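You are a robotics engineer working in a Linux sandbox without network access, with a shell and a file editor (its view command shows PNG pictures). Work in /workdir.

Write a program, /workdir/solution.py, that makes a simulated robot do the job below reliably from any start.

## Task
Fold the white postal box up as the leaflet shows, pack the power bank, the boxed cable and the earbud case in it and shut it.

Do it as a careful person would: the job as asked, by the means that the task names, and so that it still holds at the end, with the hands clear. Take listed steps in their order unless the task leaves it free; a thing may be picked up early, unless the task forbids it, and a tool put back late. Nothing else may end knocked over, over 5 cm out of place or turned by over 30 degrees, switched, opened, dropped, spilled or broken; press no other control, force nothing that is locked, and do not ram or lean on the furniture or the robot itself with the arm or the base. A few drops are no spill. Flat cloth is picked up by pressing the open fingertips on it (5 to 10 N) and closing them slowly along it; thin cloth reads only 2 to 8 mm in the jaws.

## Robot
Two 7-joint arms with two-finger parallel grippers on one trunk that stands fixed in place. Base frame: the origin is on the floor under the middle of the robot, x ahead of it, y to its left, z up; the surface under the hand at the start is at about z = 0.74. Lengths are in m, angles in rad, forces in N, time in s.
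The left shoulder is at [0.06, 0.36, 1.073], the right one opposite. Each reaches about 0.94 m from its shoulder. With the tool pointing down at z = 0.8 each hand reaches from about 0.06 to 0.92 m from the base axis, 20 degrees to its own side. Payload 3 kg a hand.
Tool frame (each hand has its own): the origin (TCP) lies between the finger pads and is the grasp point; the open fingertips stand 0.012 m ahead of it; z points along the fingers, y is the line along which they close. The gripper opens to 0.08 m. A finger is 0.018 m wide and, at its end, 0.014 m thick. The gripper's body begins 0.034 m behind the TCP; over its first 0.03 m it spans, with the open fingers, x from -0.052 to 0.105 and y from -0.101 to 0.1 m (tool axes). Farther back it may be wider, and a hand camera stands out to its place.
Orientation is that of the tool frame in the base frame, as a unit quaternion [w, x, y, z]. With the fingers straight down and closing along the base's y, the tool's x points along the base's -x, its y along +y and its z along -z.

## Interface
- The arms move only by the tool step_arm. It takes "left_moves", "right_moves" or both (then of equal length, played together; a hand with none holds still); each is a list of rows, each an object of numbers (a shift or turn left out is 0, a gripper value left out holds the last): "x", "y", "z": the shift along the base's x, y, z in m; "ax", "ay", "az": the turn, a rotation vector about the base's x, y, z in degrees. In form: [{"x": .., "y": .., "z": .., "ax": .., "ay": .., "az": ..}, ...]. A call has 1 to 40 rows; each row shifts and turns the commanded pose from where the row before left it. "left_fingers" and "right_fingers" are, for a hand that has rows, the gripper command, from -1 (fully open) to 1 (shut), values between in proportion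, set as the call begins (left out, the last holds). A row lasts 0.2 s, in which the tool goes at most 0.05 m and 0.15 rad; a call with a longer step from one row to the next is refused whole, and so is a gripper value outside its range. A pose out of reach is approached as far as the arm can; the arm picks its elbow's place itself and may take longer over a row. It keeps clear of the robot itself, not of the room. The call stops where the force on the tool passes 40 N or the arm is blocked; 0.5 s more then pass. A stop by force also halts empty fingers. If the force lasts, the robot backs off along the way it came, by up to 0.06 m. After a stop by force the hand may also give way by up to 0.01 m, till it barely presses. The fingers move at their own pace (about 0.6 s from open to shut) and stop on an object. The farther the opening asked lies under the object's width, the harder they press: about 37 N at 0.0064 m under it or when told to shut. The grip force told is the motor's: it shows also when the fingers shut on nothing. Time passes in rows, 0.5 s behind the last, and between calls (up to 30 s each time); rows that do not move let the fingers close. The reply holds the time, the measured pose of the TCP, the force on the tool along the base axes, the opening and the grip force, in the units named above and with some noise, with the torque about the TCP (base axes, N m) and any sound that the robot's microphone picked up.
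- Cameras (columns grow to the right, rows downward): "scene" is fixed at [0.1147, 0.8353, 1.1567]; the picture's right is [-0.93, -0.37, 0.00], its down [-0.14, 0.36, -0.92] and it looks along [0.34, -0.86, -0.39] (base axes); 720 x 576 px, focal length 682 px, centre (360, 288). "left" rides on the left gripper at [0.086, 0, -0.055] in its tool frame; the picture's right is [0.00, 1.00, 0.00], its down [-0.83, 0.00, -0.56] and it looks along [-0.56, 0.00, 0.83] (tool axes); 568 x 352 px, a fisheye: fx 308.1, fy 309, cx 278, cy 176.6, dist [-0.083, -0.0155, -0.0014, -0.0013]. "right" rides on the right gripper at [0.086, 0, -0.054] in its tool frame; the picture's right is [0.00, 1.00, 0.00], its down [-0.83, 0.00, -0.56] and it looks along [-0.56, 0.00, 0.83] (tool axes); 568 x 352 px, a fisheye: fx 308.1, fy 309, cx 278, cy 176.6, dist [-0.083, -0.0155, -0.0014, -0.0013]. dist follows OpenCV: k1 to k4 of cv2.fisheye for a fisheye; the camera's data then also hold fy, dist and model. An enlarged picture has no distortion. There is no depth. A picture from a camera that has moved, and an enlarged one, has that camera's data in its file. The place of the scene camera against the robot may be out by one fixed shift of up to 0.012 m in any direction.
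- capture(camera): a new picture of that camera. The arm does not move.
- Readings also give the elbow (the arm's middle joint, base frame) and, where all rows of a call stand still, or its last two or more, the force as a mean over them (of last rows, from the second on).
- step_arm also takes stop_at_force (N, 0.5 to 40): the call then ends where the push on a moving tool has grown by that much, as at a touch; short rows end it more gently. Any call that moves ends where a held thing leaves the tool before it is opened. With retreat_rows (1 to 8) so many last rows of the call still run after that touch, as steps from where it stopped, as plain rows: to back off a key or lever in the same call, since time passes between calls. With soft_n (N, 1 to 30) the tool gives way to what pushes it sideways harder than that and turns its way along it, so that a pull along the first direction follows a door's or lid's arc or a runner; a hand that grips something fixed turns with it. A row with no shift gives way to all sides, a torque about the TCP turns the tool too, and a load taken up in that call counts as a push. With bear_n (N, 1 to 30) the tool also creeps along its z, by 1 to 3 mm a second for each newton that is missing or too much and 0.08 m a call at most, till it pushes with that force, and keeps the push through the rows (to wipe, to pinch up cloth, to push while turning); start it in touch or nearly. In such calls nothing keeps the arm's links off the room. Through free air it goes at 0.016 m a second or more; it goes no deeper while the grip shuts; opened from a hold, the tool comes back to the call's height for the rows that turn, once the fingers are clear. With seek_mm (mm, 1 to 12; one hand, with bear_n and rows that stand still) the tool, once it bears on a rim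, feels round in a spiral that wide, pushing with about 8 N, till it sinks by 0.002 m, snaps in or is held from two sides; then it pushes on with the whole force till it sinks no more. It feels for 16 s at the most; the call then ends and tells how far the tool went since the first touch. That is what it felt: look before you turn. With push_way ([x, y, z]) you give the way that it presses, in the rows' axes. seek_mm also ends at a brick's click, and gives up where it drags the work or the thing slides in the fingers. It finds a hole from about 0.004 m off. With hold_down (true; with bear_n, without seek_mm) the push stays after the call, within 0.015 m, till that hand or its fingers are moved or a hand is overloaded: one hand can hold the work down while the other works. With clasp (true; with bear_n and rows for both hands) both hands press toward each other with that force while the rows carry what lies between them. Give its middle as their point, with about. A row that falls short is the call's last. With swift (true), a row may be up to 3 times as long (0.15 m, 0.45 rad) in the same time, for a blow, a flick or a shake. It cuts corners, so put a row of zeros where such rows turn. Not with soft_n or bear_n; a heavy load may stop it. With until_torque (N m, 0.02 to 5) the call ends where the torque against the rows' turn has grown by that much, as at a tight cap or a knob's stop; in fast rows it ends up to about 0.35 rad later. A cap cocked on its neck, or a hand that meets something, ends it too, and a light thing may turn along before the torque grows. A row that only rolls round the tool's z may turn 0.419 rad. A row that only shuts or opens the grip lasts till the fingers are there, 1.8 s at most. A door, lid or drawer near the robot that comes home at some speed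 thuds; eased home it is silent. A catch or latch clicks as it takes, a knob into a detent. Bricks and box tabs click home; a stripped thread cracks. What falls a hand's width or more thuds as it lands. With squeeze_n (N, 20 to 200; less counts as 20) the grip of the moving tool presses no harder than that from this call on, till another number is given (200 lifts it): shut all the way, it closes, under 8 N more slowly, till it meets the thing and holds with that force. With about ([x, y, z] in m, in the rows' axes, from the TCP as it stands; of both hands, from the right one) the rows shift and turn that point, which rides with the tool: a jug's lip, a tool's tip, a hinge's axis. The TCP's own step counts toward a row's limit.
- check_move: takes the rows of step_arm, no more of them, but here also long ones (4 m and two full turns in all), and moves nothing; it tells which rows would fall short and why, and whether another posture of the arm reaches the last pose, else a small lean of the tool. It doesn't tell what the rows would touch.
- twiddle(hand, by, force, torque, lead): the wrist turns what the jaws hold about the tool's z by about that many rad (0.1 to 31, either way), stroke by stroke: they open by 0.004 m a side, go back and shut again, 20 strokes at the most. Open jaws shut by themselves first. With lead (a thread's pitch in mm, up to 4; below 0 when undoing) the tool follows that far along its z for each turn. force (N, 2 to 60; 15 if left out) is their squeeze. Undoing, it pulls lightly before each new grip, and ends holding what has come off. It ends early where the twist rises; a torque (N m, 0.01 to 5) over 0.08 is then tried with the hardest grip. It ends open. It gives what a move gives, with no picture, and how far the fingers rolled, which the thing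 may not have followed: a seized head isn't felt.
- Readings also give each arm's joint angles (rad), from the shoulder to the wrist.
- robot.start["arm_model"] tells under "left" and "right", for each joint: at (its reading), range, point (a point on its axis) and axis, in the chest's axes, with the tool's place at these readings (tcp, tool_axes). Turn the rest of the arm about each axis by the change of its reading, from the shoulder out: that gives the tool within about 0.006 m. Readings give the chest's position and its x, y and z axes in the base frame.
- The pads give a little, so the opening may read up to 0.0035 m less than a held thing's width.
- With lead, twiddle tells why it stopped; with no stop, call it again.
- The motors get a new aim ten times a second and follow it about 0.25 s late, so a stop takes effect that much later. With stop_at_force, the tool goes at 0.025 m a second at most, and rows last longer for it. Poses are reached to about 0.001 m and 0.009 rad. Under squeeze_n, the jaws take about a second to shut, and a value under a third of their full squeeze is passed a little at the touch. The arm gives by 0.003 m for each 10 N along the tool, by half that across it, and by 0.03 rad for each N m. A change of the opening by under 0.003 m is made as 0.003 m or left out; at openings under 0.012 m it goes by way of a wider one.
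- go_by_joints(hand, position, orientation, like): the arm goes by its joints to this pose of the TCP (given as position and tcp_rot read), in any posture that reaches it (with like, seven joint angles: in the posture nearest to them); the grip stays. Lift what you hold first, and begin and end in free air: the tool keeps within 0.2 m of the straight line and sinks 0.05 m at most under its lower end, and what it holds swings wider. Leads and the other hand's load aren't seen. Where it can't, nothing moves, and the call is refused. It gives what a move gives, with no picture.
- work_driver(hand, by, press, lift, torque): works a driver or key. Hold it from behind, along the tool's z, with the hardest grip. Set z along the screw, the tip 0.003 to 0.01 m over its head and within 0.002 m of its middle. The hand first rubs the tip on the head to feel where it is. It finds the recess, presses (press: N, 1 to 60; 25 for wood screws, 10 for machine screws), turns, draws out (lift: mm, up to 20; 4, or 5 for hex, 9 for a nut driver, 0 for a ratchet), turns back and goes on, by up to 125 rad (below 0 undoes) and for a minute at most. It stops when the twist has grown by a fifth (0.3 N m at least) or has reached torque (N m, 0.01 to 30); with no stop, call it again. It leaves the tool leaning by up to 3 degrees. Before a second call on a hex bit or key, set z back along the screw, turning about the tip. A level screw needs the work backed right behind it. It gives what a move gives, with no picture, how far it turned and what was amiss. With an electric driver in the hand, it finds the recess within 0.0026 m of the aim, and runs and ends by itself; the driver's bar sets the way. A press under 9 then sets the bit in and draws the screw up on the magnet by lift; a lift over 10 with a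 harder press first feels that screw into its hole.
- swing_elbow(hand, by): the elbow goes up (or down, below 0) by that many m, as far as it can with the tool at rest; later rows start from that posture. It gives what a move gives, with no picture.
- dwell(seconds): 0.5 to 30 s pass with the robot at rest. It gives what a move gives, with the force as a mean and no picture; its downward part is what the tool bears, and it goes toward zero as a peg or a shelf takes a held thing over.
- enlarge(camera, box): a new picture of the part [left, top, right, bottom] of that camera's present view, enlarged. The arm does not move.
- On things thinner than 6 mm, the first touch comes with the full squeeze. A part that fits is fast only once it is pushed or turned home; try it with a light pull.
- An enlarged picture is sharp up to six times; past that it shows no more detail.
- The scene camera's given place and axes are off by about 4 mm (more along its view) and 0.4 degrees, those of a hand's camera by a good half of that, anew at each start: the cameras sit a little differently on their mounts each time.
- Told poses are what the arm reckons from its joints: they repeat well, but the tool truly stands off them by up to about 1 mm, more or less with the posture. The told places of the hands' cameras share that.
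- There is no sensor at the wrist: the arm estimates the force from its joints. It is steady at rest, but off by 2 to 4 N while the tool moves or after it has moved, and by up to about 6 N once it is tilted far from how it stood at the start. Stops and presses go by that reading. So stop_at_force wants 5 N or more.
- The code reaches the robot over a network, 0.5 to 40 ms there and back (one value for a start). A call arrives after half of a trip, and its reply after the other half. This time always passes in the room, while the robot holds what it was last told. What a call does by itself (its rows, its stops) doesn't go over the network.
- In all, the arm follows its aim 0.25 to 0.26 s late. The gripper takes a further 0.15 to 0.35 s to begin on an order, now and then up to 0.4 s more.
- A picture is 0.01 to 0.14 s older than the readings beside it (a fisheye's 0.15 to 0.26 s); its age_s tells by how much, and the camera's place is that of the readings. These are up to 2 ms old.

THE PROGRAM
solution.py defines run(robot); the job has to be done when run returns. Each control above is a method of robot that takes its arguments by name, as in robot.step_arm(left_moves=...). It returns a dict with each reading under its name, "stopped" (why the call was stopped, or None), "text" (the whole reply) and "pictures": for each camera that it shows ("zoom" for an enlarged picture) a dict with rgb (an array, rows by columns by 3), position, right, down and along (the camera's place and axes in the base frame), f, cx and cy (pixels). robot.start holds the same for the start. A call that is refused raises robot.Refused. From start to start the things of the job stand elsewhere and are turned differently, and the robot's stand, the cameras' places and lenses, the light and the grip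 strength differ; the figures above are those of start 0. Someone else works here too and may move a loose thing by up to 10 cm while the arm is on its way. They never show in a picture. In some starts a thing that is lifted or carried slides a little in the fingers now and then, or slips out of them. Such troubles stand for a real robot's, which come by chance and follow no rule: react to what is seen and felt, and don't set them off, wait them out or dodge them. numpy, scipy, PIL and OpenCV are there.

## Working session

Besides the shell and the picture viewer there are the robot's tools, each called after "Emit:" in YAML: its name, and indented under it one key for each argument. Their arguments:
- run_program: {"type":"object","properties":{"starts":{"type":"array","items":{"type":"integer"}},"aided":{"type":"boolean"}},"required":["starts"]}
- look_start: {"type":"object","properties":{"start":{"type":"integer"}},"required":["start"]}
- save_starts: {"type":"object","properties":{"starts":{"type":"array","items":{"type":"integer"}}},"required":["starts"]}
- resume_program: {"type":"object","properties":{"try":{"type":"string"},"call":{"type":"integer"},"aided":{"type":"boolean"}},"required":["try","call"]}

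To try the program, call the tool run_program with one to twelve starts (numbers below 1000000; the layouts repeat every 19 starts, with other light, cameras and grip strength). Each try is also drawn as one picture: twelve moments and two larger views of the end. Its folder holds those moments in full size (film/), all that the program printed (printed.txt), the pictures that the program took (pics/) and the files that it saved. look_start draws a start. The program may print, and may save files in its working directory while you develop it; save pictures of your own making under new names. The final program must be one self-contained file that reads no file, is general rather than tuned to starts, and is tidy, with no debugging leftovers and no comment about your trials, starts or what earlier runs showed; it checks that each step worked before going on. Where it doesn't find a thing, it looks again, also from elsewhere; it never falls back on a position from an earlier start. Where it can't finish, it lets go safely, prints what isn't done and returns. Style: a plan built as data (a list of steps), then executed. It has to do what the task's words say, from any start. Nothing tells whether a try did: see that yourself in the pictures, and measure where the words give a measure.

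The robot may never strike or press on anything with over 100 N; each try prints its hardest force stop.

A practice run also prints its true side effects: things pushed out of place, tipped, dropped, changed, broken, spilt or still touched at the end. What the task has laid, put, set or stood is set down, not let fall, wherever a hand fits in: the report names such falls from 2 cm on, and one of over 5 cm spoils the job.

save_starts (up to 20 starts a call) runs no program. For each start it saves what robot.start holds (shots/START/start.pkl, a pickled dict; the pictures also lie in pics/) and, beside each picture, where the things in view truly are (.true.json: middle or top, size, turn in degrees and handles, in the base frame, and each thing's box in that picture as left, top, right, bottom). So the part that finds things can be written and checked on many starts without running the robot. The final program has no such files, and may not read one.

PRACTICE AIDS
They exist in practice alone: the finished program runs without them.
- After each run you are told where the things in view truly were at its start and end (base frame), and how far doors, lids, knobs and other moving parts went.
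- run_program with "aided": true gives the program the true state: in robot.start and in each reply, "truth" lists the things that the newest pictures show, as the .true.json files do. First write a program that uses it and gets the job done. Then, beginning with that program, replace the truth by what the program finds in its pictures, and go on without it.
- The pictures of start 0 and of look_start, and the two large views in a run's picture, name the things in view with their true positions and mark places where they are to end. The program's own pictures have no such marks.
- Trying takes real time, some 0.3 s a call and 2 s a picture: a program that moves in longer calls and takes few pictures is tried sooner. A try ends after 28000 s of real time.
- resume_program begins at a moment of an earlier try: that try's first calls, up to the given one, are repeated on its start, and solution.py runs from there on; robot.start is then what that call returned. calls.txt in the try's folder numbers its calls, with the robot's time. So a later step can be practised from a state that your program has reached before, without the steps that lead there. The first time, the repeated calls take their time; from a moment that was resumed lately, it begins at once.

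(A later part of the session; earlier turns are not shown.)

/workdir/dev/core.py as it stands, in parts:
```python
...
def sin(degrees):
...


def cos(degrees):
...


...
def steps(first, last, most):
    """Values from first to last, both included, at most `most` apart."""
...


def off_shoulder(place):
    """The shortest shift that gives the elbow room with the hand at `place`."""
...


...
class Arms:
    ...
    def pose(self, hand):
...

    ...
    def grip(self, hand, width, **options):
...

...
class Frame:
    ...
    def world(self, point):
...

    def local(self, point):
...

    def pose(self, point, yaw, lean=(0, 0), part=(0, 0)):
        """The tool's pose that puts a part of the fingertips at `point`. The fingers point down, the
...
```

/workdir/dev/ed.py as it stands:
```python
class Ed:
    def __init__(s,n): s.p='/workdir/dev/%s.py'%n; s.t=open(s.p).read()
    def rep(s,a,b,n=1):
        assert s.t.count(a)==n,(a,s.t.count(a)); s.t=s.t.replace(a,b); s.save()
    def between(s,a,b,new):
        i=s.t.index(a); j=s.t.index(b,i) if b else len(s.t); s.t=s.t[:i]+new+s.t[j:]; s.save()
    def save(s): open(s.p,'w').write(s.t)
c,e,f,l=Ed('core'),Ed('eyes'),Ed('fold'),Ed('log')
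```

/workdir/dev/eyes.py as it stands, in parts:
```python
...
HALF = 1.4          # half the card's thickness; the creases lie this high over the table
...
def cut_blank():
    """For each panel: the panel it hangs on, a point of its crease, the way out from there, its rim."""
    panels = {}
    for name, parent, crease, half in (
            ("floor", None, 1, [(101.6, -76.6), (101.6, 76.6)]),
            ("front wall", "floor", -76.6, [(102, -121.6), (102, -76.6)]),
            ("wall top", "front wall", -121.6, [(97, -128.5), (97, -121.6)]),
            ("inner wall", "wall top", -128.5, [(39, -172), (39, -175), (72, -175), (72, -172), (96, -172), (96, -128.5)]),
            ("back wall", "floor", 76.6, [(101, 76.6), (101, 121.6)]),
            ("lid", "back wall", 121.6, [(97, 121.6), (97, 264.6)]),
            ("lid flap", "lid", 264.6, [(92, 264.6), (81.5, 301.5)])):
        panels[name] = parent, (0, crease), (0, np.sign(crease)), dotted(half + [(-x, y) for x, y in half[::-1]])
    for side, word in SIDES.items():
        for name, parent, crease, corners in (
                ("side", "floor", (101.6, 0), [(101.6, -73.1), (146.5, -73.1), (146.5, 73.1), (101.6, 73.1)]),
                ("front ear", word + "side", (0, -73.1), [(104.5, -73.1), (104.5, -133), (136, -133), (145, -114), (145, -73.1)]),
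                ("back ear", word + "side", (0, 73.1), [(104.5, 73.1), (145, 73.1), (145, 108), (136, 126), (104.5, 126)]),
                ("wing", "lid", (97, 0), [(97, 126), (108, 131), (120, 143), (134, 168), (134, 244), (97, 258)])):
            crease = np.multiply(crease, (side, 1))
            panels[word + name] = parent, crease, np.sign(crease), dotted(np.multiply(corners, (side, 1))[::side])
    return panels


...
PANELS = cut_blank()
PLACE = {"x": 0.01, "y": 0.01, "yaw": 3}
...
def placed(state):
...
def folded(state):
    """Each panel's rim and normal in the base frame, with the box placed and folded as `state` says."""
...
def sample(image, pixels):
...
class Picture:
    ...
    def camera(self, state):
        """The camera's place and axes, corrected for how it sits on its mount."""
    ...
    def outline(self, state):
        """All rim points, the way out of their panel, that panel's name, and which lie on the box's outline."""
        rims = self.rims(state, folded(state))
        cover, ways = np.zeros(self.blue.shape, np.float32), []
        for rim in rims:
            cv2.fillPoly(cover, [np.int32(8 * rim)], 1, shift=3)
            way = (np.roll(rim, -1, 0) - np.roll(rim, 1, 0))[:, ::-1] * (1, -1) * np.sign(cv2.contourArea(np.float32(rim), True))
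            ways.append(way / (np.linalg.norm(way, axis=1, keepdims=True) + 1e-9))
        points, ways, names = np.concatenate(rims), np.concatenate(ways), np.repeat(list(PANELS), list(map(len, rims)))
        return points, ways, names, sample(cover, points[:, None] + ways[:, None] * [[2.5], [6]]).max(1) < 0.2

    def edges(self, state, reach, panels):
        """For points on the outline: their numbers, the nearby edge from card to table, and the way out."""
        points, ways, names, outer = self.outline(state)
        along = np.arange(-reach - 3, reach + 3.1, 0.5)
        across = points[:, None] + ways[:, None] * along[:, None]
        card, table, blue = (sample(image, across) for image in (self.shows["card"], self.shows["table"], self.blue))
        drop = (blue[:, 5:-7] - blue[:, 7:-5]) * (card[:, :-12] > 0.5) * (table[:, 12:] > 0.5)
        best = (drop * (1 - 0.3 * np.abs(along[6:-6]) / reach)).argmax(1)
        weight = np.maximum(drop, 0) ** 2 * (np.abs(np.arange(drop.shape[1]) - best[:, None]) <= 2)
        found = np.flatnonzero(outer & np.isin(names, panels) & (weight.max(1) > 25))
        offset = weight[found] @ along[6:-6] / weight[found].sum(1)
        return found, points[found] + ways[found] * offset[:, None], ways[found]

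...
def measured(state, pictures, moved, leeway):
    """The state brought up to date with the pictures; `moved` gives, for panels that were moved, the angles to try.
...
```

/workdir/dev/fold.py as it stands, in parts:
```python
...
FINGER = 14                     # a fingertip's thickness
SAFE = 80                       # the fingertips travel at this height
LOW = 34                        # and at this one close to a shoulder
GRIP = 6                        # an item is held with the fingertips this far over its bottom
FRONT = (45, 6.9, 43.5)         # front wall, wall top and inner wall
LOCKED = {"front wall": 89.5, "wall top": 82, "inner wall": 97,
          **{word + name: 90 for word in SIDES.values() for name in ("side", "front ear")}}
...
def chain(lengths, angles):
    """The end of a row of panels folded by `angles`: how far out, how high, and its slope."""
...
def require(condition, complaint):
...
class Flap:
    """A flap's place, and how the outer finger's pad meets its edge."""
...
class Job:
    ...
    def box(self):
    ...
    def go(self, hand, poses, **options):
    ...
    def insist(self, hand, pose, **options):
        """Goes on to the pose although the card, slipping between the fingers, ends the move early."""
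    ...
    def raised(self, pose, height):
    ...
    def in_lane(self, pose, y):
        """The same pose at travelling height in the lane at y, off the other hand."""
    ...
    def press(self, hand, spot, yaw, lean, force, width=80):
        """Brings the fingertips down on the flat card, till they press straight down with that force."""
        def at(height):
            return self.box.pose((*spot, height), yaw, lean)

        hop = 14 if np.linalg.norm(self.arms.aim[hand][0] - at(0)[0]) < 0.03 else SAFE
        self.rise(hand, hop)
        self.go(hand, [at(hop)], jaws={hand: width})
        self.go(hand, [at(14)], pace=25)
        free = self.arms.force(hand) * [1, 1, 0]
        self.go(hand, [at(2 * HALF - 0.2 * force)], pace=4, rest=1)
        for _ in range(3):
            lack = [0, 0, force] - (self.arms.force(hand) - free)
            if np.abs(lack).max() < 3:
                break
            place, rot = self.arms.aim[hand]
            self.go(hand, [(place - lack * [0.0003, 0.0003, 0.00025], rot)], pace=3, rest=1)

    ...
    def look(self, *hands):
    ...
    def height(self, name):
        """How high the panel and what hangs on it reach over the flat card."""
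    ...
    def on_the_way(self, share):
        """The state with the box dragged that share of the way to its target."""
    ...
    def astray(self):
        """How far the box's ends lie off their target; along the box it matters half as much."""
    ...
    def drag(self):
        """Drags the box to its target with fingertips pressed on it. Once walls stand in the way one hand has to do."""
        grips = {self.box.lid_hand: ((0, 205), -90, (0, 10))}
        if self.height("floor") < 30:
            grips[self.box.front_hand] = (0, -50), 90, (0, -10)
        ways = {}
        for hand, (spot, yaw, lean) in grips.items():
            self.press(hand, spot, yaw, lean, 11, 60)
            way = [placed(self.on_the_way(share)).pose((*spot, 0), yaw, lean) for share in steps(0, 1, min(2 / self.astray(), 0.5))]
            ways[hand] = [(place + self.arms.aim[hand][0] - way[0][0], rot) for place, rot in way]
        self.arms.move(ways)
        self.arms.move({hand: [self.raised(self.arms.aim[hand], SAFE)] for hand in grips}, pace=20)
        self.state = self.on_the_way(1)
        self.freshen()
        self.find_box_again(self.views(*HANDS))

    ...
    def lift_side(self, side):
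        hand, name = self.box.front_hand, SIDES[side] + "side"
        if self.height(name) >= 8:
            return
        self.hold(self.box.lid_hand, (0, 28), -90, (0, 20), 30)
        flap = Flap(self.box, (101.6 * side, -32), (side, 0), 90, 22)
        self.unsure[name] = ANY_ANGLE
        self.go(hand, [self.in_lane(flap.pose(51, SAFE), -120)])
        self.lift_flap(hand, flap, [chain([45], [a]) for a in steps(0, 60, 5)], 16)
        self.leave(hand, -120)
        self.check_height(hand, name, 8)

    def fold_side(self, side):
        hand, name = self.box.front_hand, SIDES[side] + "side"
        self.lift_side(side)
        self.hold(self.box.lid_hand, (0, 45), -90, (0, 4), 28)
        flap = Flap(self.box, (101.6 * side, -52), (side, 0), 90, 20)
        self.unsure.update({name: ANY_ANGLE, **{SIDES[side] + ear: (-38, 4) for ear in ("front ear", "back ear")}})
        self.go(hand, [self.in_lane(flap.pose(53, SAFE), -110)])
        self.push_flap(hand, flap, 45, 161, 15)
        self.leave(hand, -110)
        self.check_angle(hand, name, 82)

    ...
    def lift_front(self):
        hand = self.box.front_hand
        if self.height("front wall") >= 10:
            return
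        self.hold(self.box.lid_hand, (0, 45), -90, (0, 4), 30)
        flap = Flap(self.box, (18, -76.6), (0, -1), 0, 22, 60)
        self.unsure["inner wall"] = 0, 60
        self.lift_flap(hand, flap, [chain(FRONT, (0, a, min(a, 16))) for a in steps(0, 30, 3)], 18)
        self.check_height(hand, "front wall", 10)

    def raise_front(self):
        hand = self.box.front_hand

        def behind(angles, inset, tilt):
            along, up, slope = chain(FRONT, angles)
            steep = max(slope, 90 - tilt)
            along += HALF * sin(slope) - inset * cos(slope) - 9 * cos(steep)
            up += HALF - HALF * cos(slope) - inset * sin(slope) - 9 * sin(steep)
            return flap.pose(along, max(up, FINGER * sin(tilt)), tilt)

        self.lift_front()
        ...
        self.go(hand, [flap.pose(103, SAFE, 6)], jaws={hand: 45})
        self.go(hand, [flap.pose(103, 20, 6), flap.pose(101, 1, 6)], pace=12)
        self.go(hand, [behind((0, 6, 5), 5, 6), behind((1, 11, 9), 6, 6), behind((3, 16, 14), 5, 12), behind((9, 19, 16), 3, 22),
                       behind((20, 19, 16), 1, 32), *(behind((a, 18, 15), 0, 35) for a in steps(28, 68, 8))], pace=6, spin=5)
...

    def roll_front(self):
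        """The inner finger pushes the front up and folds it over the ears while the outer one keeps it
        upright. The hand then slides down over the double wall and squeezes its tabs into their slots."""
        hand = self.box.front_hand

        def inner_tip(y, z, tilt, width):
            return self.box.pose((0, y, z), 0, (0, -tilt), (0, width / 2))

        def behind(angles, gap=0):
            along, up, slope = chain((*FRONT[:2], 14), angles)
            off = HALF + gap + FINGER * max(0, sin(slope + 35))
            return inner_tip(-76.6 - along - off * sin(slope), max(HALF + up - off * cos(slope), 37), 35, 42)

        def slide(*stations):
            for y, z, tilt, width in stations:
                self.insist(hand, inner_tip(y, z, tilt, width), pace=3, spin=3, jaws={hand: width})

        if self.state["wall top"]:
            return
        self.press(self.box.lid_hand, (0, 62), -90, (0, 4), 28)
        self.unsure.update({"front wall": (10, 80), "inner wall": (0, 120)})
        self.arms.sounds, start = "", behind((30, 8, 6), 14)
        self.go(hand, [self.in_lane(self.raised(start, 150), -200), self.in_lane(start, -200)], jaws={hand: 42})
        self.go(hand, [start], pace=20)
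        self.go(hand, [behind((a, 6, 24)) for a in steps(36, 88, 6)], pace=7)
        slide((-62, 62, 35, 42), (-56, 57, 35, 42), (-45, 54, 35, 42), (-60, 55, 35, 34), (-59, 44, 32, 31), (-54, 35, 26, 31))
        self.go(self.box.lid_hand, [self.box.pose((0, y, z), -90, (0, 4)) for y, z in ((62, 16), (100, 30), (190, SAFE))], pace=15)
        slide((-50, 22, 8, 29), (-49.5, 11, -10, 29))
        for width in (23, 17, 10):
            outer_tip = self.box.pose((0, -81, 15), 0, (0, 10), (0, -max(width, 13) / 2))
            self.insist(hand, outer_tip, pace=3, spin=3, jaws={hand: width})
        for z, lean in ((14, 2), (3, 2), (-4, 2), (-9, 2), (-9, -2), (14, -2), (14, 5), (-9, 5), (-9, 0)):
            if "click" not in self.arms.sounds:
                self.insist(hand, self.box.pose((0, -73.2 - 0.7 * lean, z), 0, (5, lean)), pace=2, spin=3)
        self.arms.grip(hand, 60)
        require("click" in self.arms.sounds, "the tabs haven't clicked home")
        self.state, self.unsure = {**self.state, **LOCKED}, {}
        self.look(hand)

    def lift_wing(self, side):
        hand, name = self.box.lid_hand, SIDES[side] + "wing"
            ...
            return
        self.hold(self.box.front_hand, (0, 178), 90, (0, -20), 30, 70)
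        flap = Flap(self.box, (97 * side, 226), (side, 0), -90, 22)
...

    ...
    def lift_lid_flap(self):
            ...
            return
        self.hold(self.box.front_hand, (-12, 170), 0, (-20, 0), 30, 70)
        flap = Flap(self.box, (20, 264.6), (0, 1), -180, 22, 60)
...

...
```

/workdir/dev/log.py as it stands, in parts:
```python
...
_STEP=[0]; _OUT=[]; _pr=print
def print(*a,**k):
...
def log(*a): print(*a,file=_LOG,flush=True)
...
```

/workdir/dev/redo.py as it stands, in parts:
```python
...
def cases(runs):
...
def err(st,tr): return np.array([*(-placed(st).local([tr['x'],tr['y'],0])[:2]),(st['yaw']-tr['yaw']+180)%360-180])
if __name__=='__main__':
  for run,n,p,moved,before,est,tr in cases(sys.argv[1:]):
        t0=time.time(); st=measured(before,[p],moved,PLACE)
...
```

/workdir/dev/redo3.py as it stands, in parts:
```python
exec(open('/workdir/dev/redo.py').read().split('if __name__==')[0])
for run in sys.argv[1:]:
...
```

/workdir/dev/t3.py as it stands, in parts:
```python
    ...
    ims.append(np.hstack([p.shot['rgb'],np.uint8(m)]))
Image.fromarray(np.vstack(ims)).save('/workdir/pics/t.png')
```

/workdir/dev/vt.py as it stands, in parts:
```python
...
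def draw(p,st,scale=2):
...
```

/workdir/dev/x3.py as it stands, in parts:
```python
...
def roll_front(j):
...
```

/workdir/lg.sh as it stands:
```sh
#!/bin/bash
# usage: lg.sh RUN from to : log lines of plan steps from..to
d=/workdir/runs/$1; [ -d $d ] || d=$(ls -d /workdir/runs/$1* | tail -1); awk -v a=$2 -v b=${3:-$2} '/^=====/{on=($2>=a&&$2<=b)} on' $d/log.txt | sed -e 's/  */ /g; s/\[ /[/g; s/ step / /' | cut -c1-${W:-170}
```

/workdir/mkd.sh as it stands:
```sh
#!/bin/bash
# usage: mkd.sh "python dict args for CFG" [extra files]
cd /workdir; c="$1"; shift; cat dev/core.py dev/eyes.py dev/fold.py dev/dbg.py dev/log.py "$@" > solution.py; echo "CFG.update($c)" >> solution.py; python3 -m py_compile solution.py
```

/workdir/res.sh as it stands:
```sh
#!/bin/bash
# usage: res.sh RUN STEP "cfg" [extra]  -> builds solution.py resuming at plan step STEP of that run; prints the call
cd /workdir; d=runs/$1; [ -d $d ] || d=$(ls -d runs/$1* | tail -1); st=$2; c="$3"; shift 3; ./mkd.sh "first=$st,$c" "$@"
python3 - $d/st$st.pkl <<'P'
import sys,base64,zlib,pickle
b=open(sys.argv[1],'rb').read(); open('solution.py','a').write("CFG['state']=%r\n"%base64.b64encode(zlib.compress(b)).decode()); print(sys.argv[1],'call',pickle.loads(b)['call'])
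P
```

```bash
cd /workdir && cat > /tmp/r1.py <<'E'
exec(open('/workdir/dev/redo.py').read().replace("__name__=='__main__':\n  for","False:\n  for"))
out={}
for run,n,p,moved,before,est,tr in cases(sys.argv[1:]):
    if before['wall top'] and p.hand==placed(before).front_hand:
        e=err(measured(before,[p],moved,PLACE),tr); out.setdefault(run,[]).append('%d:%.1f,%.1f'%(n,e[0],e[1]))
for k,v in out.items(): print(k,*v)
E
R="111_start8 111_start4 111_start11 108_start0 108_start14"; python3 /tmp/r1.py $R; cp dev/eyes.py dev/eyes_v7.py; cat > /tmp/e2.py <<'E'
exec(open('/workdir/dev/ed.py').read())
e.between('''        rims = self.rims(state, folded(state))
        cover, ways''','''    def edges''','''        faces = folded(state)
        rims = dict(zip(faces, self.rims(state, faces)))
        cover, ways = np.zeros(self.blue.shape, np.float32), []
        for rim in rims.values():
            cv2.fillPoly(cover, [np.int32(8 * rim)], 1, shift=3)
            way = (np.roll(rim, -1, 0) - np.roll(rim, 1, 0))[:, ::-1] * (1, -1) * np.sign(cv2.contourArea(np.float32(rim), True))
            ways.append(way / (np.linalg.norm(way, axis=1, keepdims=True) + 1e-9))
        rim, normal = faces["front wall"]
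        if state["wall top"] and normal @ (self.camera(state)[0] - rim[0]) < 0:
            for name, white in (("front wall", 0), ("wall top", 1)):
                cv2.fillPoly(cover, [np.int32(8 * rims[name])], white, shift=3)
        points, ways = np.concatenate(list(rims.values())), np.concatenate(ways)
        inside, *outside = sample(cover, points[:, None] + ways[:, None] * [[-2], [2.5], [6]]).T
        return points, ways, np.repeat(list(rims), list(map(len, rims.values()))), (inside > 0.5) & (np.max(outside, 0) < 0.2)

''')
e.rep('''        """All rim points, the way out of their panel, that panel's name, and which lie on the box's outline."""''','''        """All rim points, the way out of their panel, that panel's name, and which lie on the white outline.
        The outside of the finished front takes the table's tint, so the white ends at its top."""''')
E
python3 /tmp/e2.py; echo; python3 /tmp/r1.py $R
```

```text
111_start8 308:0.9,5.2 314:0.6,5.4 322:1.4,7.2 330:1.8,5.6
111_start4 296:0.5,1.3 303:0.1,1.3 311:-0.4,-0.1 319:-0.3,1.2
111_start11 362:0.1,-0.4 368:0.6,-0.0 376:1.0,-1.1 384:0.7,0.2
108_start0 294:-0.7,1.2 300:-1.1,1.0 308:-0.8,0.1 325:-2.2,13.9 334:-1.0,2.1 340:-1.2,1.9 348:-1.0,1.3 356:-1.0,0.7 364:-1.1,1.8 480:-2.4,13.0 489:-1.5,2.5 541:-1.1,1.8 564:-1.0,0.8 587:-1.4,1.8 614:-1.2,1.8 645:-1.0,1.7
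108_start14 470:0.3,1.7 476:0.4,2.2 484:1.0,1.3 492:0.3,2.4 500:0.8,1.8 611:0.5,3.2 634:0.6,2.8 657:0.9,2.2 684:1.0,2.6 715:-0.0,2.6

111_start8 308:0.9,0.3 314:0.6,0.1 322:1.3,0.3 330:1.8,-0.0
111_start4 296:0.4,-1.3 303:0.1,-0.8 311:-0.4,-1.7 319:-0.2,-1.0
111_start11 362:0.1,-1.2 368:0.6,-2.2 376:1.0,-2.4 384:0.8,-2.0
108_start0 294:-0.7,0.3 300:-1.1,-0.0 308:-0.7,-0.9 325:-2.5,-0.9 334:-1.0,1.9 340:-1.3,1.0 348:-1.1,0.5 356:-1.0,-0.7 364:-1.1,1.1 480:-2.8,-1.3 489:-1.4,3.4 541:-1.1,-1.2 564:-1.0,-1.1 587:-1.4,0.3 614:-1.2,0.5 645:0.7,7.4
108_start14 470:0.3,-3.3 476:0.4,-2.6 484:1.0,-2.6 492:0.3,-2.1 500:0.8,-3.3 611:0.4,-3.1 634:0.6,-3.3 657:0.9,-4.1 684:1.0,-3.2 715:-0.0,-3.0
```

```bash
cd /workdir && python3 - <<'E'
exec(open('/workdir/dev/ed.py').read())
e.rep('[(97, -128.5), (97, -121.6)]','[(97, -128.5), (97, -119.8)]')
E
R="111_start8 111_start4 111_start11 108_start0 108_start14"; python3 /tmp/r1.py $R; cat > /tmp/r2.py <<'E'
exec(open('/workdir/dev/redo.py').read().replace("__name__=='__main__':\n  for","False:\n  for"))
for run,n,p,moved,before,est,tr in cases(sys.argv[1:2]):
    if n==int(sys.argv[2]):
        st=measured(before,[p],moved,PLACE); print(moved,err(before,tr),err(st,tr)); im=draw(p,st,1.5)
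        for q in p.edges(st,3,tuple(PANELS))[1]: cv2.circle(im,tuple(np.int32((q+.5)*1.5)),2,(255,0,0),-1)
        Image.fromarray(im).save('/workdir/pics/t.png')
E
python3 /tmp/r2.py 108_start0 645
```

```text
111_start8 308:0.9,2.0 314:0.5,2.1 322:1.3,2.2 330:1.7,1.9
111_start4 296:0.4,0.6 303:0.2,1.0 311:-0.4,0.1 319:-0.2,0.8
111_start11 362:0.1,-0.5 368:0.6,-0.6 376:1.0,-0.9 384:0.7,-0.4
108_start0 294:-0.7,-0.6 300:-1.1,-0.6 308:-0.7,-1.2 325:-2.5,0.3 334:-1.0,1.2 340:-1.3,0.0 348:-1.1,-0.1 356:-1.0,-1.0 364:-1.1,0.7 480:-2.8,-0.1 489:-1.4,2.8 541:-1.1,-1.7 564:-1.1,-1.5 587:-1.4,-1.0 614:-1.1,-0.8 645:-1.6,4.5
108_start14 470:0.3,-1.3 476:0.4,-0.6 484:1.0,-0.8 492:0.3,-0.2 500:0.7,-1.3 611:0.5,-1.3 634:0.6,-1.4 657:0.9,-2.1 684:1.1,-1.1 715:-0.1,-1.0
{'back wall': (0, 94), 'lid': (0, 98)} [-2.8  1.3  0.4] [-1.6  4.5  0.2]
```

View /workdir/pics/t.png

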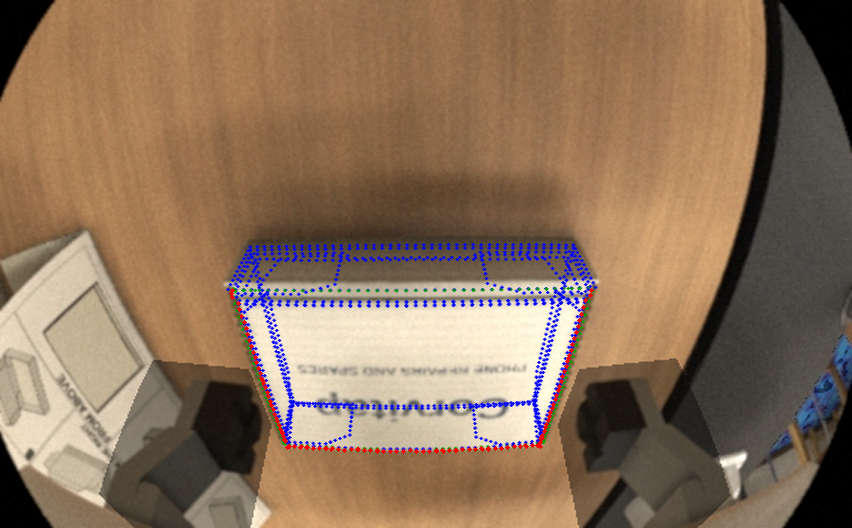

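```bash
cd /workdir && cat > dev/post.py <<'E'
import re,sys,numpy as np,glob
# per step: min j6 and elbow range of both arms (left,right)
for run in sys.argv[1:]:
    S={}; 
    for line in open(f'/workdir/runs/{run}/log.txt'):
        if line.startswith('====='): st=int(line.split()[1]); continue
        m=re.search(r'e(\d+) j([-\d.]+) e(\d+) j([-\d.]+)\s*$',line)
        if m: S.setdefault(st,[]).append(list(map(float,m.groups())))
    o=[]
    for st,v in S.items():
        v=np.array(v); s=''
        for i,h in ((0,'l'),(2,'r')):
            if v[:,i+1].min()<0.15 or v[:,i].min()<20: s+=' %s(e%d-%d j%.1f)'%(h,v[:,i].min(),v[:,i].max(),v[:,i+1].min())
        if s: o.append('%d%s'%(st,s))
    print(run,'; '.join(o))
E
python3 dev/post.py 111_start9 111_start8 111_start4 111_start11 108_start14 108_start0
```

```text
111_start9 1 r(e30-66 j-0.0); 2 l(e29-67 j-0.1); 3 l(e32-40 j-0.2); 4 l(e32-67 j-0.2) r(e19-54 j0.3); 5 l(e29-33 j-0.2); 6 l(e29-29 j0.1) r(e35-45 j0.1); 8 r(e18-31 j0.1); 9 r(e23-47 j-0.3); 10 r(e10-53 j-0.4); 11 r(e36-51 j0.1); 12 l(e38-67 j-0.1) r(e13-58 j0.1)
111_start8 1 l(e32-65 j0.1); 2 r(e25-65 j0.0); 4 r(e30-43 j-0.3); 5 r(e39-46 j0.1); 6 r(e31-42 j-0.3); 9 r(e14-36 j0.0); 10 r(e11-36 j-0.1); 11 r(e36-53 j0.1); 12 r(e26-57 j0.0); 13 r(e16-33 j0.6); 14 r(e19-32 j0.3)
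111_start4 1 l(e18-64 j-0.1) r(e34-65 j0.0); 2 l(e18-63 j0.4); 9 r(e14-34 j0.1); 10 r(e3-34 j0.0); 11 r(e5-9 j1.1); 12 r(e4-13 j0.9); 13 r(e3-16 j0.9); 14 r(e4-15 j0.9)
111_start11 1 r(e35-64 j0.1); 9 r(e14-34 j0.1); 10 r(e12-45 j-0.4); 11 r(e30-50 j0.1); 12 r(e23-52 j0.1); 13 r(e14-32 j0.5); 14 r(e17-32 j0.2)
108_start14 1 r(e32-64 j-0.1); 2 l(e42-62 j0.1); 4 r(e32-49 j-0.2); 6 r(e39-50 j-0.0); 8 r(e13-29 j0.1); 9 r(e3-51 j0.1); 11 r(e22-56 j0.1); 12 r(e16-33 j0.6); 13 r(e18-32 j0.3); 18 l(e30-50 j0.1); 19 l(e31-34 j0.1); 25 r(e28-40 j0.1)
108_start0 1 l(e33-65 j-0.0) r(e34-65 j-0.0); 4 r(e26-42 j-0.4); 5 r(e37-44 j0.1); 6 r(e27-40 j-0.3); 8 r(e13-36 j0.1); 9 r(e17-36 j-0.4); 10 r(e30-49 j-0.0); 11 r(e22-54 j-0.1); 12 r(e13-51 j0.5); 13 r(e7-29 j0.5); 21 r(e18-51 j0.2); 22 r(e18-32 j0.6); 24 l(e23-60 j-0.0); 25 r(e25-37 j0.0); 26 r(e32-57 j-0.1)
```

```bash
cd /workdir && cat > /tmp/e3.py <<'E'
exec(open('/workdir/dev/ed.py').read())
f.rep('''GRIP = 6 ''','''HOLD = 26                       # the force in N that holds the box down against a push on a flap's edge
GRIP = 6 ''')
f.rep('-90, (0, 20), 30)','-90, (0, 20), HOLD)')
f.rep('-90, (0, 4), 28)','-90, (0, 4), HOLD)',2)
f.rep('-90, (0, 4), 30)','-90, (0, 4), HOLD)',2)
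f.rep('(0, -20), 30, 70)','(0, -20), HOLD, 70)',2)
f.rep('(-20, 0), 30, 70)','(-20, 0), HOLD, 70)',2)
f.rep('Flap(self.box, (18, -76.6), (0, -1), 0, 22, 60)','Flap(self.box, (-18, -76.6), (0, -1), 180, 22, 60)')
f.rep('''        self.go(hand, [flap.pose(103, 20, 6), flap.pose(101, 1, 6)], pace=12)
''','''        self.go(hand, [flap.pose(103, 10, 6)], pace=20)
        self.go(hand, [flap.pose(101, 1.5, 6)], pace=3)
''')
f.between('''        grips = {self.box.lid_hand: ((0, 205)''','''            ways[hand] =''','''        grips, ways = {self.box.lid_hand: ((0, 205), -90)}, {}
        if self.height("floor") < 30:
            grips[self.box.front_hand] = (0, -50), 90
        for hand, (spot, yaw) in grips.items():
            lean = 0, 8 * np.sign(self.box.local(placed(self.target).world((*spot, 0)))[1] - spot[1])
            self.press(hand, spot, yaw, lean, 11, 60)
            way = [placed(self.on_the_way(share)).pose((*spot, 0), yaw, lean) for share in steps(0, 1, min(2 / self.astray(), 0.5))]
''')
f.rep('''Once walls stand in the way one hand has to do."""''','''Once walls stand in the way one hand has to do.
        The wrists go ahead of the fingertips, which would otherwise dig in."""''')
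f.between('''    def roll_front(self):''','''    def lift_wing''','''    def roll_front(self):
        if self.state["wall top"]:
            return
        if self.state["front wall"] < 80:
            self.press(self.box.lid_hand, (0, 62), -90, (0, 4), HOLD)
            self.unsure.update({"front wall": (10, 94), "inner wall": (0, 184)})
            self.tip_inner_wall()
            self.curl_inner_wall()
        else:
            self.go(self.box.front_hand, [self.inner_tip(-43, z, 0, 60) for z in (SAFE, 12)], pace=15, jaws={self.box.front_hand: 60})
        self.lock_front()

    def inner_tip(self, y, z, tilt, width):
        """The front hand's pose with the inner fingertip there and the wrist tilted away from the box."""
        return self.box.pose((0, y, z), 0, (0, -tilt), (0, width / 2))

    def slide(self, *stations):
        for y, z, tilt, width in stations:
            self.insist(self.box.front_hand, self.inner_tip(y, z, tilt, width), pace=3, spin=3, jaws={self.box.front_hand: width})

    def tip_inner_wall(self):
        """The inner finger pushes the front upright and tips the inner wall over the ears. Where the
        inner wall already hangs over that far, it is the outer finger that pushes."""
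        hand, bent = self.box.front_hand, max(self.state["front wall"] + self.state["inner wall"] - 52, 0)

        def behind(wall, gap=0):
            along, up, slope = chain((*FRONT[:2], 14), (wall, 6 + bent / 2, 24 + bent / 2))
            off = HALF + gap + FINGER * max(0, sin(slope + 35))
            return self.inner_tip(-76.6 - along - off * sin(slope), max(HALF + up - off * cos(slope), 37), 35, 42)

        if bent < 75:
            bent = max(bent - 25, 0)
            path, width = [behind(30, 14), *map(behind, steps(36, 88, 6))], 42
        else:
            path, width = [self.inner_tip(y, z, 45, 80) for y, z in ((-84, 120), (-50, 86), (-26, 90))], 80
        self.go(hand, [self.in_lane(self.raised(path[0], 150), -200), self.in_lane(path[0], -200)], jaws={hand: width})
        self.go(hand, path[:1], pace=20)
        self.go(hand, path[1:], pace=7)
        self.slide(*([(-62, 62, 35, 42), (-56, 57, 35, 42)] if width == 42 else [(-40, 76, 45, 60)]))

    def curl_inner_wall(self):
        """The hand slides down over the wall, the inner finger close to its top so that both creases there give."""
        self.slide((-45, 54, 35, 42), (-60, 55, 35, 34), (-59, 44, 32, 31), (-54, 35, 26, 31))
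        self.go(self.box.lid_hand, [self.box.pose((0, y, z), -90, (0, 4)) for y, z in ((62, 16), (100, 30), (190, SAFE))], pace=15)
        self.slide((-50, 22, 8, 29), (-49.5, 11, -10, 29))

    def lock_front(self):
        """Squeezes the double wall and pushes it down till its tabs click into their slots."""
        hand, self.arms.sounds = self.box.front_hand, ""
        for width in (23, 17, 10):
            outer_tip = self.box.pose((0, -81, 15), 0, (0, 10), (0, -max(width, 13) / 2))
            self.insist(hand, outer_tip, pace=3, spin=3, jaws={hand: width})
        for z, lean in ((14, 2), (3, 2), (-4, 2), (-9, 2), (-9, -2), (14, -2), (14, 5), (-9, 5), (-9, 0)):
            if "click" not in self.arms.sounds:
                with suppress(Failed):
                    self.insist(hand, self.box.pose((0, -73.2 - 0.7 * lean, z), 0, (5, lean)), pace=2, spin=3)
        require("click" in self.arms.sounds, "the tabs haven't clicked home")
        self.state, self.unsure = {**self.state, **LOCKED}, {}
        self.arms.grip(hand, 60)
        self.look(hand)

''')
E
python3 /tmp/e3.py; ./mkd.sh "last=14" dev/x3.py; W=200 ./lg.sh 111_start9 12 | grep " TR \|PRINT" | sed -n '18,22p'; W=200 ./lg.sh 108_start14 11 | grep LOOK | sed -n '3,5p'
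```

```text
 PRINT heard click, click
 TR 383 w90 t80 i101 y0 -76.7 c3 [-70. 48.] e [-70.4 1.1] out [-79. 14.] in [-69. 14.] [1. 0.] ears 90 90
 PRINT the arm stopped: stopped in row 3 (right hand): the force on the tool passed its limit at 41 N (the readings are from after the stop); the commanded pose is now the measured one
 PRINT the arm stopped: stopped in row 5 (left hand): the force on the tool passed its limit at 40 N (the readings are from after the stop); the commanded pose is now the measured one
 PRINT look x4 430 [-1.2 3.5 0.3] 
 LOOK (436, 'right') [2.3 -0.3 0.6] fwall=93/90 wtop=0/79 iwall=132/100 | x 0.5172 y -0.0455 yaw 3.16
 LOOK (445, 'right') [-1.4 0. -0.4] wtop=0/79 iwall=132/100 fbear=-38/-13 | x 0.5136 y -0.0455 yaw 2.20
 LOOK (470, 'right') [0.4 1.7 0.1] fbear=-38/-13 | x 0.5154 y -0.0440 yaw 2.26
```

```bash
cd /workdir && cat > /tmp/e4.py <<'E'
exec(open('/workdir/dev/ed.py').read())
f.rep('''        hand, bent = self.box.front_hand, max(self.state["front wall"] + self.state["inner wall"] - 52, 0)
''','''        hand, rest = self.box.front_hand, self.state["front wall"] + self.state["inner wall"]
        bent = max(rest - 77, 0) / 2
''')
f.rep('(wall, 6 + bent / 2, 24 + bent / 2)','(wall, 6 + bent, 24 + bent)')
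f.rep('''        if bent < 75:
            bent = max(bent - 25, 0)
''','''        if rest < 128:
''')
f.rep('((-84, 120), (-50, 86), (-26, 90))','((-86, 114), (-52, 80), (-26, 88))')
E
python3 /tmp/e4.py; cat > dev/x4.py <<'E'
_lf=Job.lift_flap
def lift_flap(j,hand,flap,edges,push):
    if _STEP[0]==10: edges=[chain(FRONT,(0,0,a)) for a in steps(0,72,4)]
    _lf(j,hand,flap,edges,push)
Job.lift_flap=lift_flap
E
cat > tr.sh <<'E'
#!/bin/bash
cd /workdir; W=200 ./lg.sh $1 12 | grep " TR \|PRINT\|LOOK" | sed -E 's/ TR [0-9]+ //; s/y0.*\] \[([^]]*)\] ears.*/(\1)/; s/ PRINT (.{0,30}).*/\n<\1>/; s/ LOOK.*\] (.*) \|.*/{\1}\n/; s/\.//g' | tr '\n' ' ' | cut -c1-${2:-1500}; echo
E
chmod +x tr.sh; ./res.sh 111_start9 10 "last=12" dev/x3.py dev/x4.py
```

```text
runs/111_start9/st10.pkl call 281
```

Emit:
resume_program:
  try: "111_start9"
  call: 281
  aided: true

```text
start 9: the program ran to its end; ended at 580 s after 104 calls; force stops 1, the hardest at 48 N; side effects: none; picture: runs/112_start9/film.png
truly, at the start (base frame, m): white postal box middle [0.372, 0.027, 0.741], turned -6.0 degrees; power bank middle [0.45, 0.487, 0.75], turned 154.0 degrees; white postal box inside top [0.372, 0.029, 0.743], turned -6.0 degrees; boxed cable middle [0.369, -0.252, 0.75], turned 57.0 degrees; earbud case middle [0.249, -0.221, 0.75], turned -21.0 degrees; box leaflet middle [0.663, 0.137, 0.873], turned -91.0 degrees; white postal box right lid wing middle [0.507, 0.21, 0.741], turned to 0.0 degrees (shut 90.0, open 0.0); white postal box right back ear middle [0.506, 0.112, 0.741], turned to 0.0 degrees (shut 90.0, open 0.0); white postal box lid flap middle [0.404, 0.308, 0.741], turned to 0.0 degrees (shut 90.0, open 0.0); white postal box lid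 middle [0.394, 0.219, 0.741], turned to 0.0 degrees (shut 90.0, open 0.0); white postal box back wall middle [0.383, 0.126, 0.741], turned to -0.0 degrees (shut 90.0, open 0.0); white postal box right front ear middle [0.484, -0.088, 0.741], turned to -0.0 degrees (shut 90.0, open 0.0); white postal box right side middle [0.495, 0.013, 0.741], turned to 0.0 degrees (shut 90.0, open 0.0); white postal box left lid wing middle [0.28, 0.235, 0.741], turned to 0.0 degrees (shut 90.0, open 0.0); white postal box inner wall middle [0.355, -0.122, 0.741], turned to 0.0 degrees (shut 90.0, open 0.0); white postal box wall top middle [0.358, -0.097, 0.741], turned to -0.0 degrees (shut 90.0, open 0.0)
truly, at the end (base frame, m): white postal box middle [0.42, -0.02, 0.742], turned 20.0 degrees; power bank middle [0.45, 0.487, 0.75], turned 154.0 degrees; white postal box inside top [0.42, -0.019, 0.744], turned 20.0 degrees; boxed cable middle [0.391, -0.322, 0.75], turned 0.0 degrees; earbud case middle [0.394, -0.408, 0.75], turned 0.0 degrees; white postal box front wall middle [0.454, -0.114, 0.742], turned to 0.3 degrees (shut 90.0, open 0.0); white postal box wall top middle [0.463, -0.138, 0.741], turned to 0.1 degrees (shut 90.0, open 0.0); white postal box inner wall middle [0.472, -0.162, 0.742], turned to 0.1 degrees (shut 90.0, open 0.0); white postal box left front ear middle [0.342, -0.15, 0.765], turned to -41.0 degrees (shut 90.0, open 0.0); white postal box lid flap middle [0.323, 0.245, 0.748], turned to 0.2 degrees (shut 90.0, open 0.0); white postal box right front ear middle [0.569, -0.074, 0.751], turned to 1.5 degrees (shut 90.0, open 0.0); white postal box left side middle [0.327, -0.055, 0.765], turned to 94.8 degrees (shut 90.0, open 0.0); white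 postal box right side middle [0.535, 0.021, 0.752], turned to 24.7 degrees (shut 90.0, open 0.0); white postal box right lid wing middle [0.46, 0.203, 0.745], turned to 0.8 degrees (shut 90.0, open 0.0); white postal box lid middle [0.354, 0.161, 0.744], turned to 3.9 degrees (shut 90.0, open 0.0); white postal box back wall middle [0.386, 0.073, 0.742], turned to -2.0 degrees (shut 90.0, open 0.0)
truly, parts that move: white postal box right lid wing turns from 90 (shut) to 0 (open) degrees: 0 at the start, 0 to 1 on the way, 0.8 at the end; white postal box right back ear turns from 90 (shut) to 0 (open) degrees: 0 at the start, 0 to 3.4 on the way, 1.2 at the end; white postal box lid flap turns from 90 (shut) to 0 (open) degrees: 0 at the start, 0 to 0.2 on the way, 0.2 at the end; white postal box lid turns from 90 (shut) to 0 (open) degrees: 0 at the start, -0.1 to 6.8 on the way, 3.9 at the end; white postal box back wall turns from 90 (shut) to 0 (open) degrees: -0 at the start, -2.1 to 5.1 on the way, -2 at the end; white postal box right front ear turns from 90 (shut) to 0 (open) degrees: -0 at the start, -0.3 to 5.1 on the way, 1.5 at the end; white postal box right side turns from 90 (shut) to 0 (open) degrees: 0 at the start, 0 to 55 on the way, 24.7 at the end; white postal box left lid wing turns from 90 (shut) to 0 (open) degrees: 0 at the start, 0 to 0.1 on the way, 0.1 at the end
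[10] MISFIT 288 [-38.2  90.8 -16.2] fside=94/25 fbear=-38/1 nfear=90/-41
[10] the box doesn't lie as expected
[10] the arm stopped: row 6 (row 6: the arm would meet the robot's body; short by 0.022 m and 0.0 rad)
[10] the arm stopped: row 6 (row 6: the arm would meet the robot's body; short by 0.022 m and 0.0 rad)
[10] the arm stopped: row 6 (row 6: the arm would meet the robot's body; short by 0.021 m and 0.0 rad)
[10] the arm stopped: row 6 (row 6: the arm would meet the robot's body; short by 0.021 m and 0.0 rad)

[10] NOT DONE
```

```bash
cd /workdir && ./tr.sh 112_start9; python3 dev/post.py 112_start9
```

```text
112_start9 
```

```bash
cd /workdir && W=170 ./lg.sh 112_start9 10 | grep -v "ITEM\|AGREE" | sed -n '8,24p'
```

```text
 PRINT MISFIT 288 [-38.2 90.8 -16.2] fside=94/25 fbear=-38/1 nfear=90/-41
 LOOK (288, 'right') [-38.2 90.8 -16.2] fside=94/25 fbear=-38/1 nfear=90/-41 | x 0.3764 y 0.0669 yaw 4.06
 PRINT the box doesn't lie as expected
289 t450 L [0.7 45.4 3.5] F[-1 2 24] o80 *W [0.6 -135.3 170.1] F[0 0 0] o80 e57 j1.2 e47 j1.0
290 t451 L [0.7 45.4 3.5] F[-2 2 24] o80 *W [-2.6 -175.3 169.6] F[0 1 1] o80 e57 j1.2 e51 j1.0
291 t451 *L [0.7 45.4 3.5] F[-2 2 24] o80 e57 j1.2 e51 j1.0
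292 t453 *L [0. 46.6 71.5] F[-1 2 2] o80 d[-0.6 1.2 -8.5] e58 j1.2 e51 j1.0
293 t454 *L [2.6 85.1 71.4] F[-1 1 4] o80 d[-0.8 -0.1 -8.6] e61 j1.2 e51 j1.0
294 t456 *L [106. 315.8 161.2] F[1 1 4] o80 d[-0.2 0.2 -8.8] e67 j1.4 e51 j1.0
295 t457 go_b *L [106. 315.8 169.7] F[0 1 3] o80 e67 j1.5 e51 j1.0
296 t458 *W [73.2 -146.8 169.3] F[0 -1 0] o80 e67 j1.5 e47 j1.0
297 t461 go_b *W [73.6 -146.5 169.8] F[1 0 -2] o80 e67 j1.5 e30 j0.7
298 t464 *L [106.7 316.7 350.3] F[0 1 2] o80 *W [73.6 -147.4 349.1] F[1 0 1] o80 e65 j1.7 e34 j1.1
299 t468 *L [107.5 177.2 389.2] F[0 2 0] o80 d[1.1 1.2 -0.8] *W [70.6 -323.9 389.8] F[0 1 0] o80 e55 j1.4 e37 j1.2
302 t469 *L [47.6 181.6 389.5] F[0 0 1] o80 d[1. 1.3 -0.4] *W [10.5 -319.5 389.9] F[1 -1 -1] o80 e54 j1.7 e36 j1.6
 LOOK (304, 'right') [-0.5 1.7 0. ] fbear=-38/1 nfear=90/-41 | x 0.4190 y -0.0189 yaw 20.11
306 t473 *L [175.8 372.6 170.2] F[-1 1 2] o80 d[0.9 1.3 -0.7] e57 j1.3 e36 j1.6
```

```bash
cd /workdir && W=190 ./lg.sh 112_start9 10 | grep -v "ITEM\|AGREE" | grep -B5 "would meet" | sed -n '1,7p'
```

```text
306 t473 *L [175.8 372.6 170.2] F[-1 1 2] o80 d[0.9 1.3 -0.7] e57 j1.3 e36 j1.6
307 t476 go_b *L [179.9 370.6 169.2] F[0 0 0] o80 e67 j1.5 e36 j1.6
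308 t478 *W [14.4 -66.3 171. ] F[0 0 1] o80 e67 j1.5 e29 j1.1
309 t481 go_b *W [19.2 -66.6 170. ] F[1 -1 0] o80 e67 j1.5 e30 j0.7
310 t484 *L [20.4 333.4 171.1] F[0 3 1] o80 d[20.3 3.4 1.1] e59 j1.0 e30 j0.7
 PRINT the arm stopped: row 6 (row 6: the arm would meet the robot's body; short by 0.022 m and 0.0 rad)
--
```

```bash
cd /workdir && cat > /tmp/e5.py <<'E'
exec(open('/workdir/dev/ed.py').read())
f.rep('''        place, rot = self.arms.aim[hand]
        if np.linalg.norm(place - view[0]) > 0.01''','''        (place, rot), view = self.arms.aim[hand], (view[0] + off_shoulder(view[0]), view[1])
        if np.linalg.norm(place - view[0]) > 0.01''')
E
python3 /tmp/e5.py; ./mkd.sh "last=12" dev/x3.py dev/x4.py
```

```text
(no output)
```

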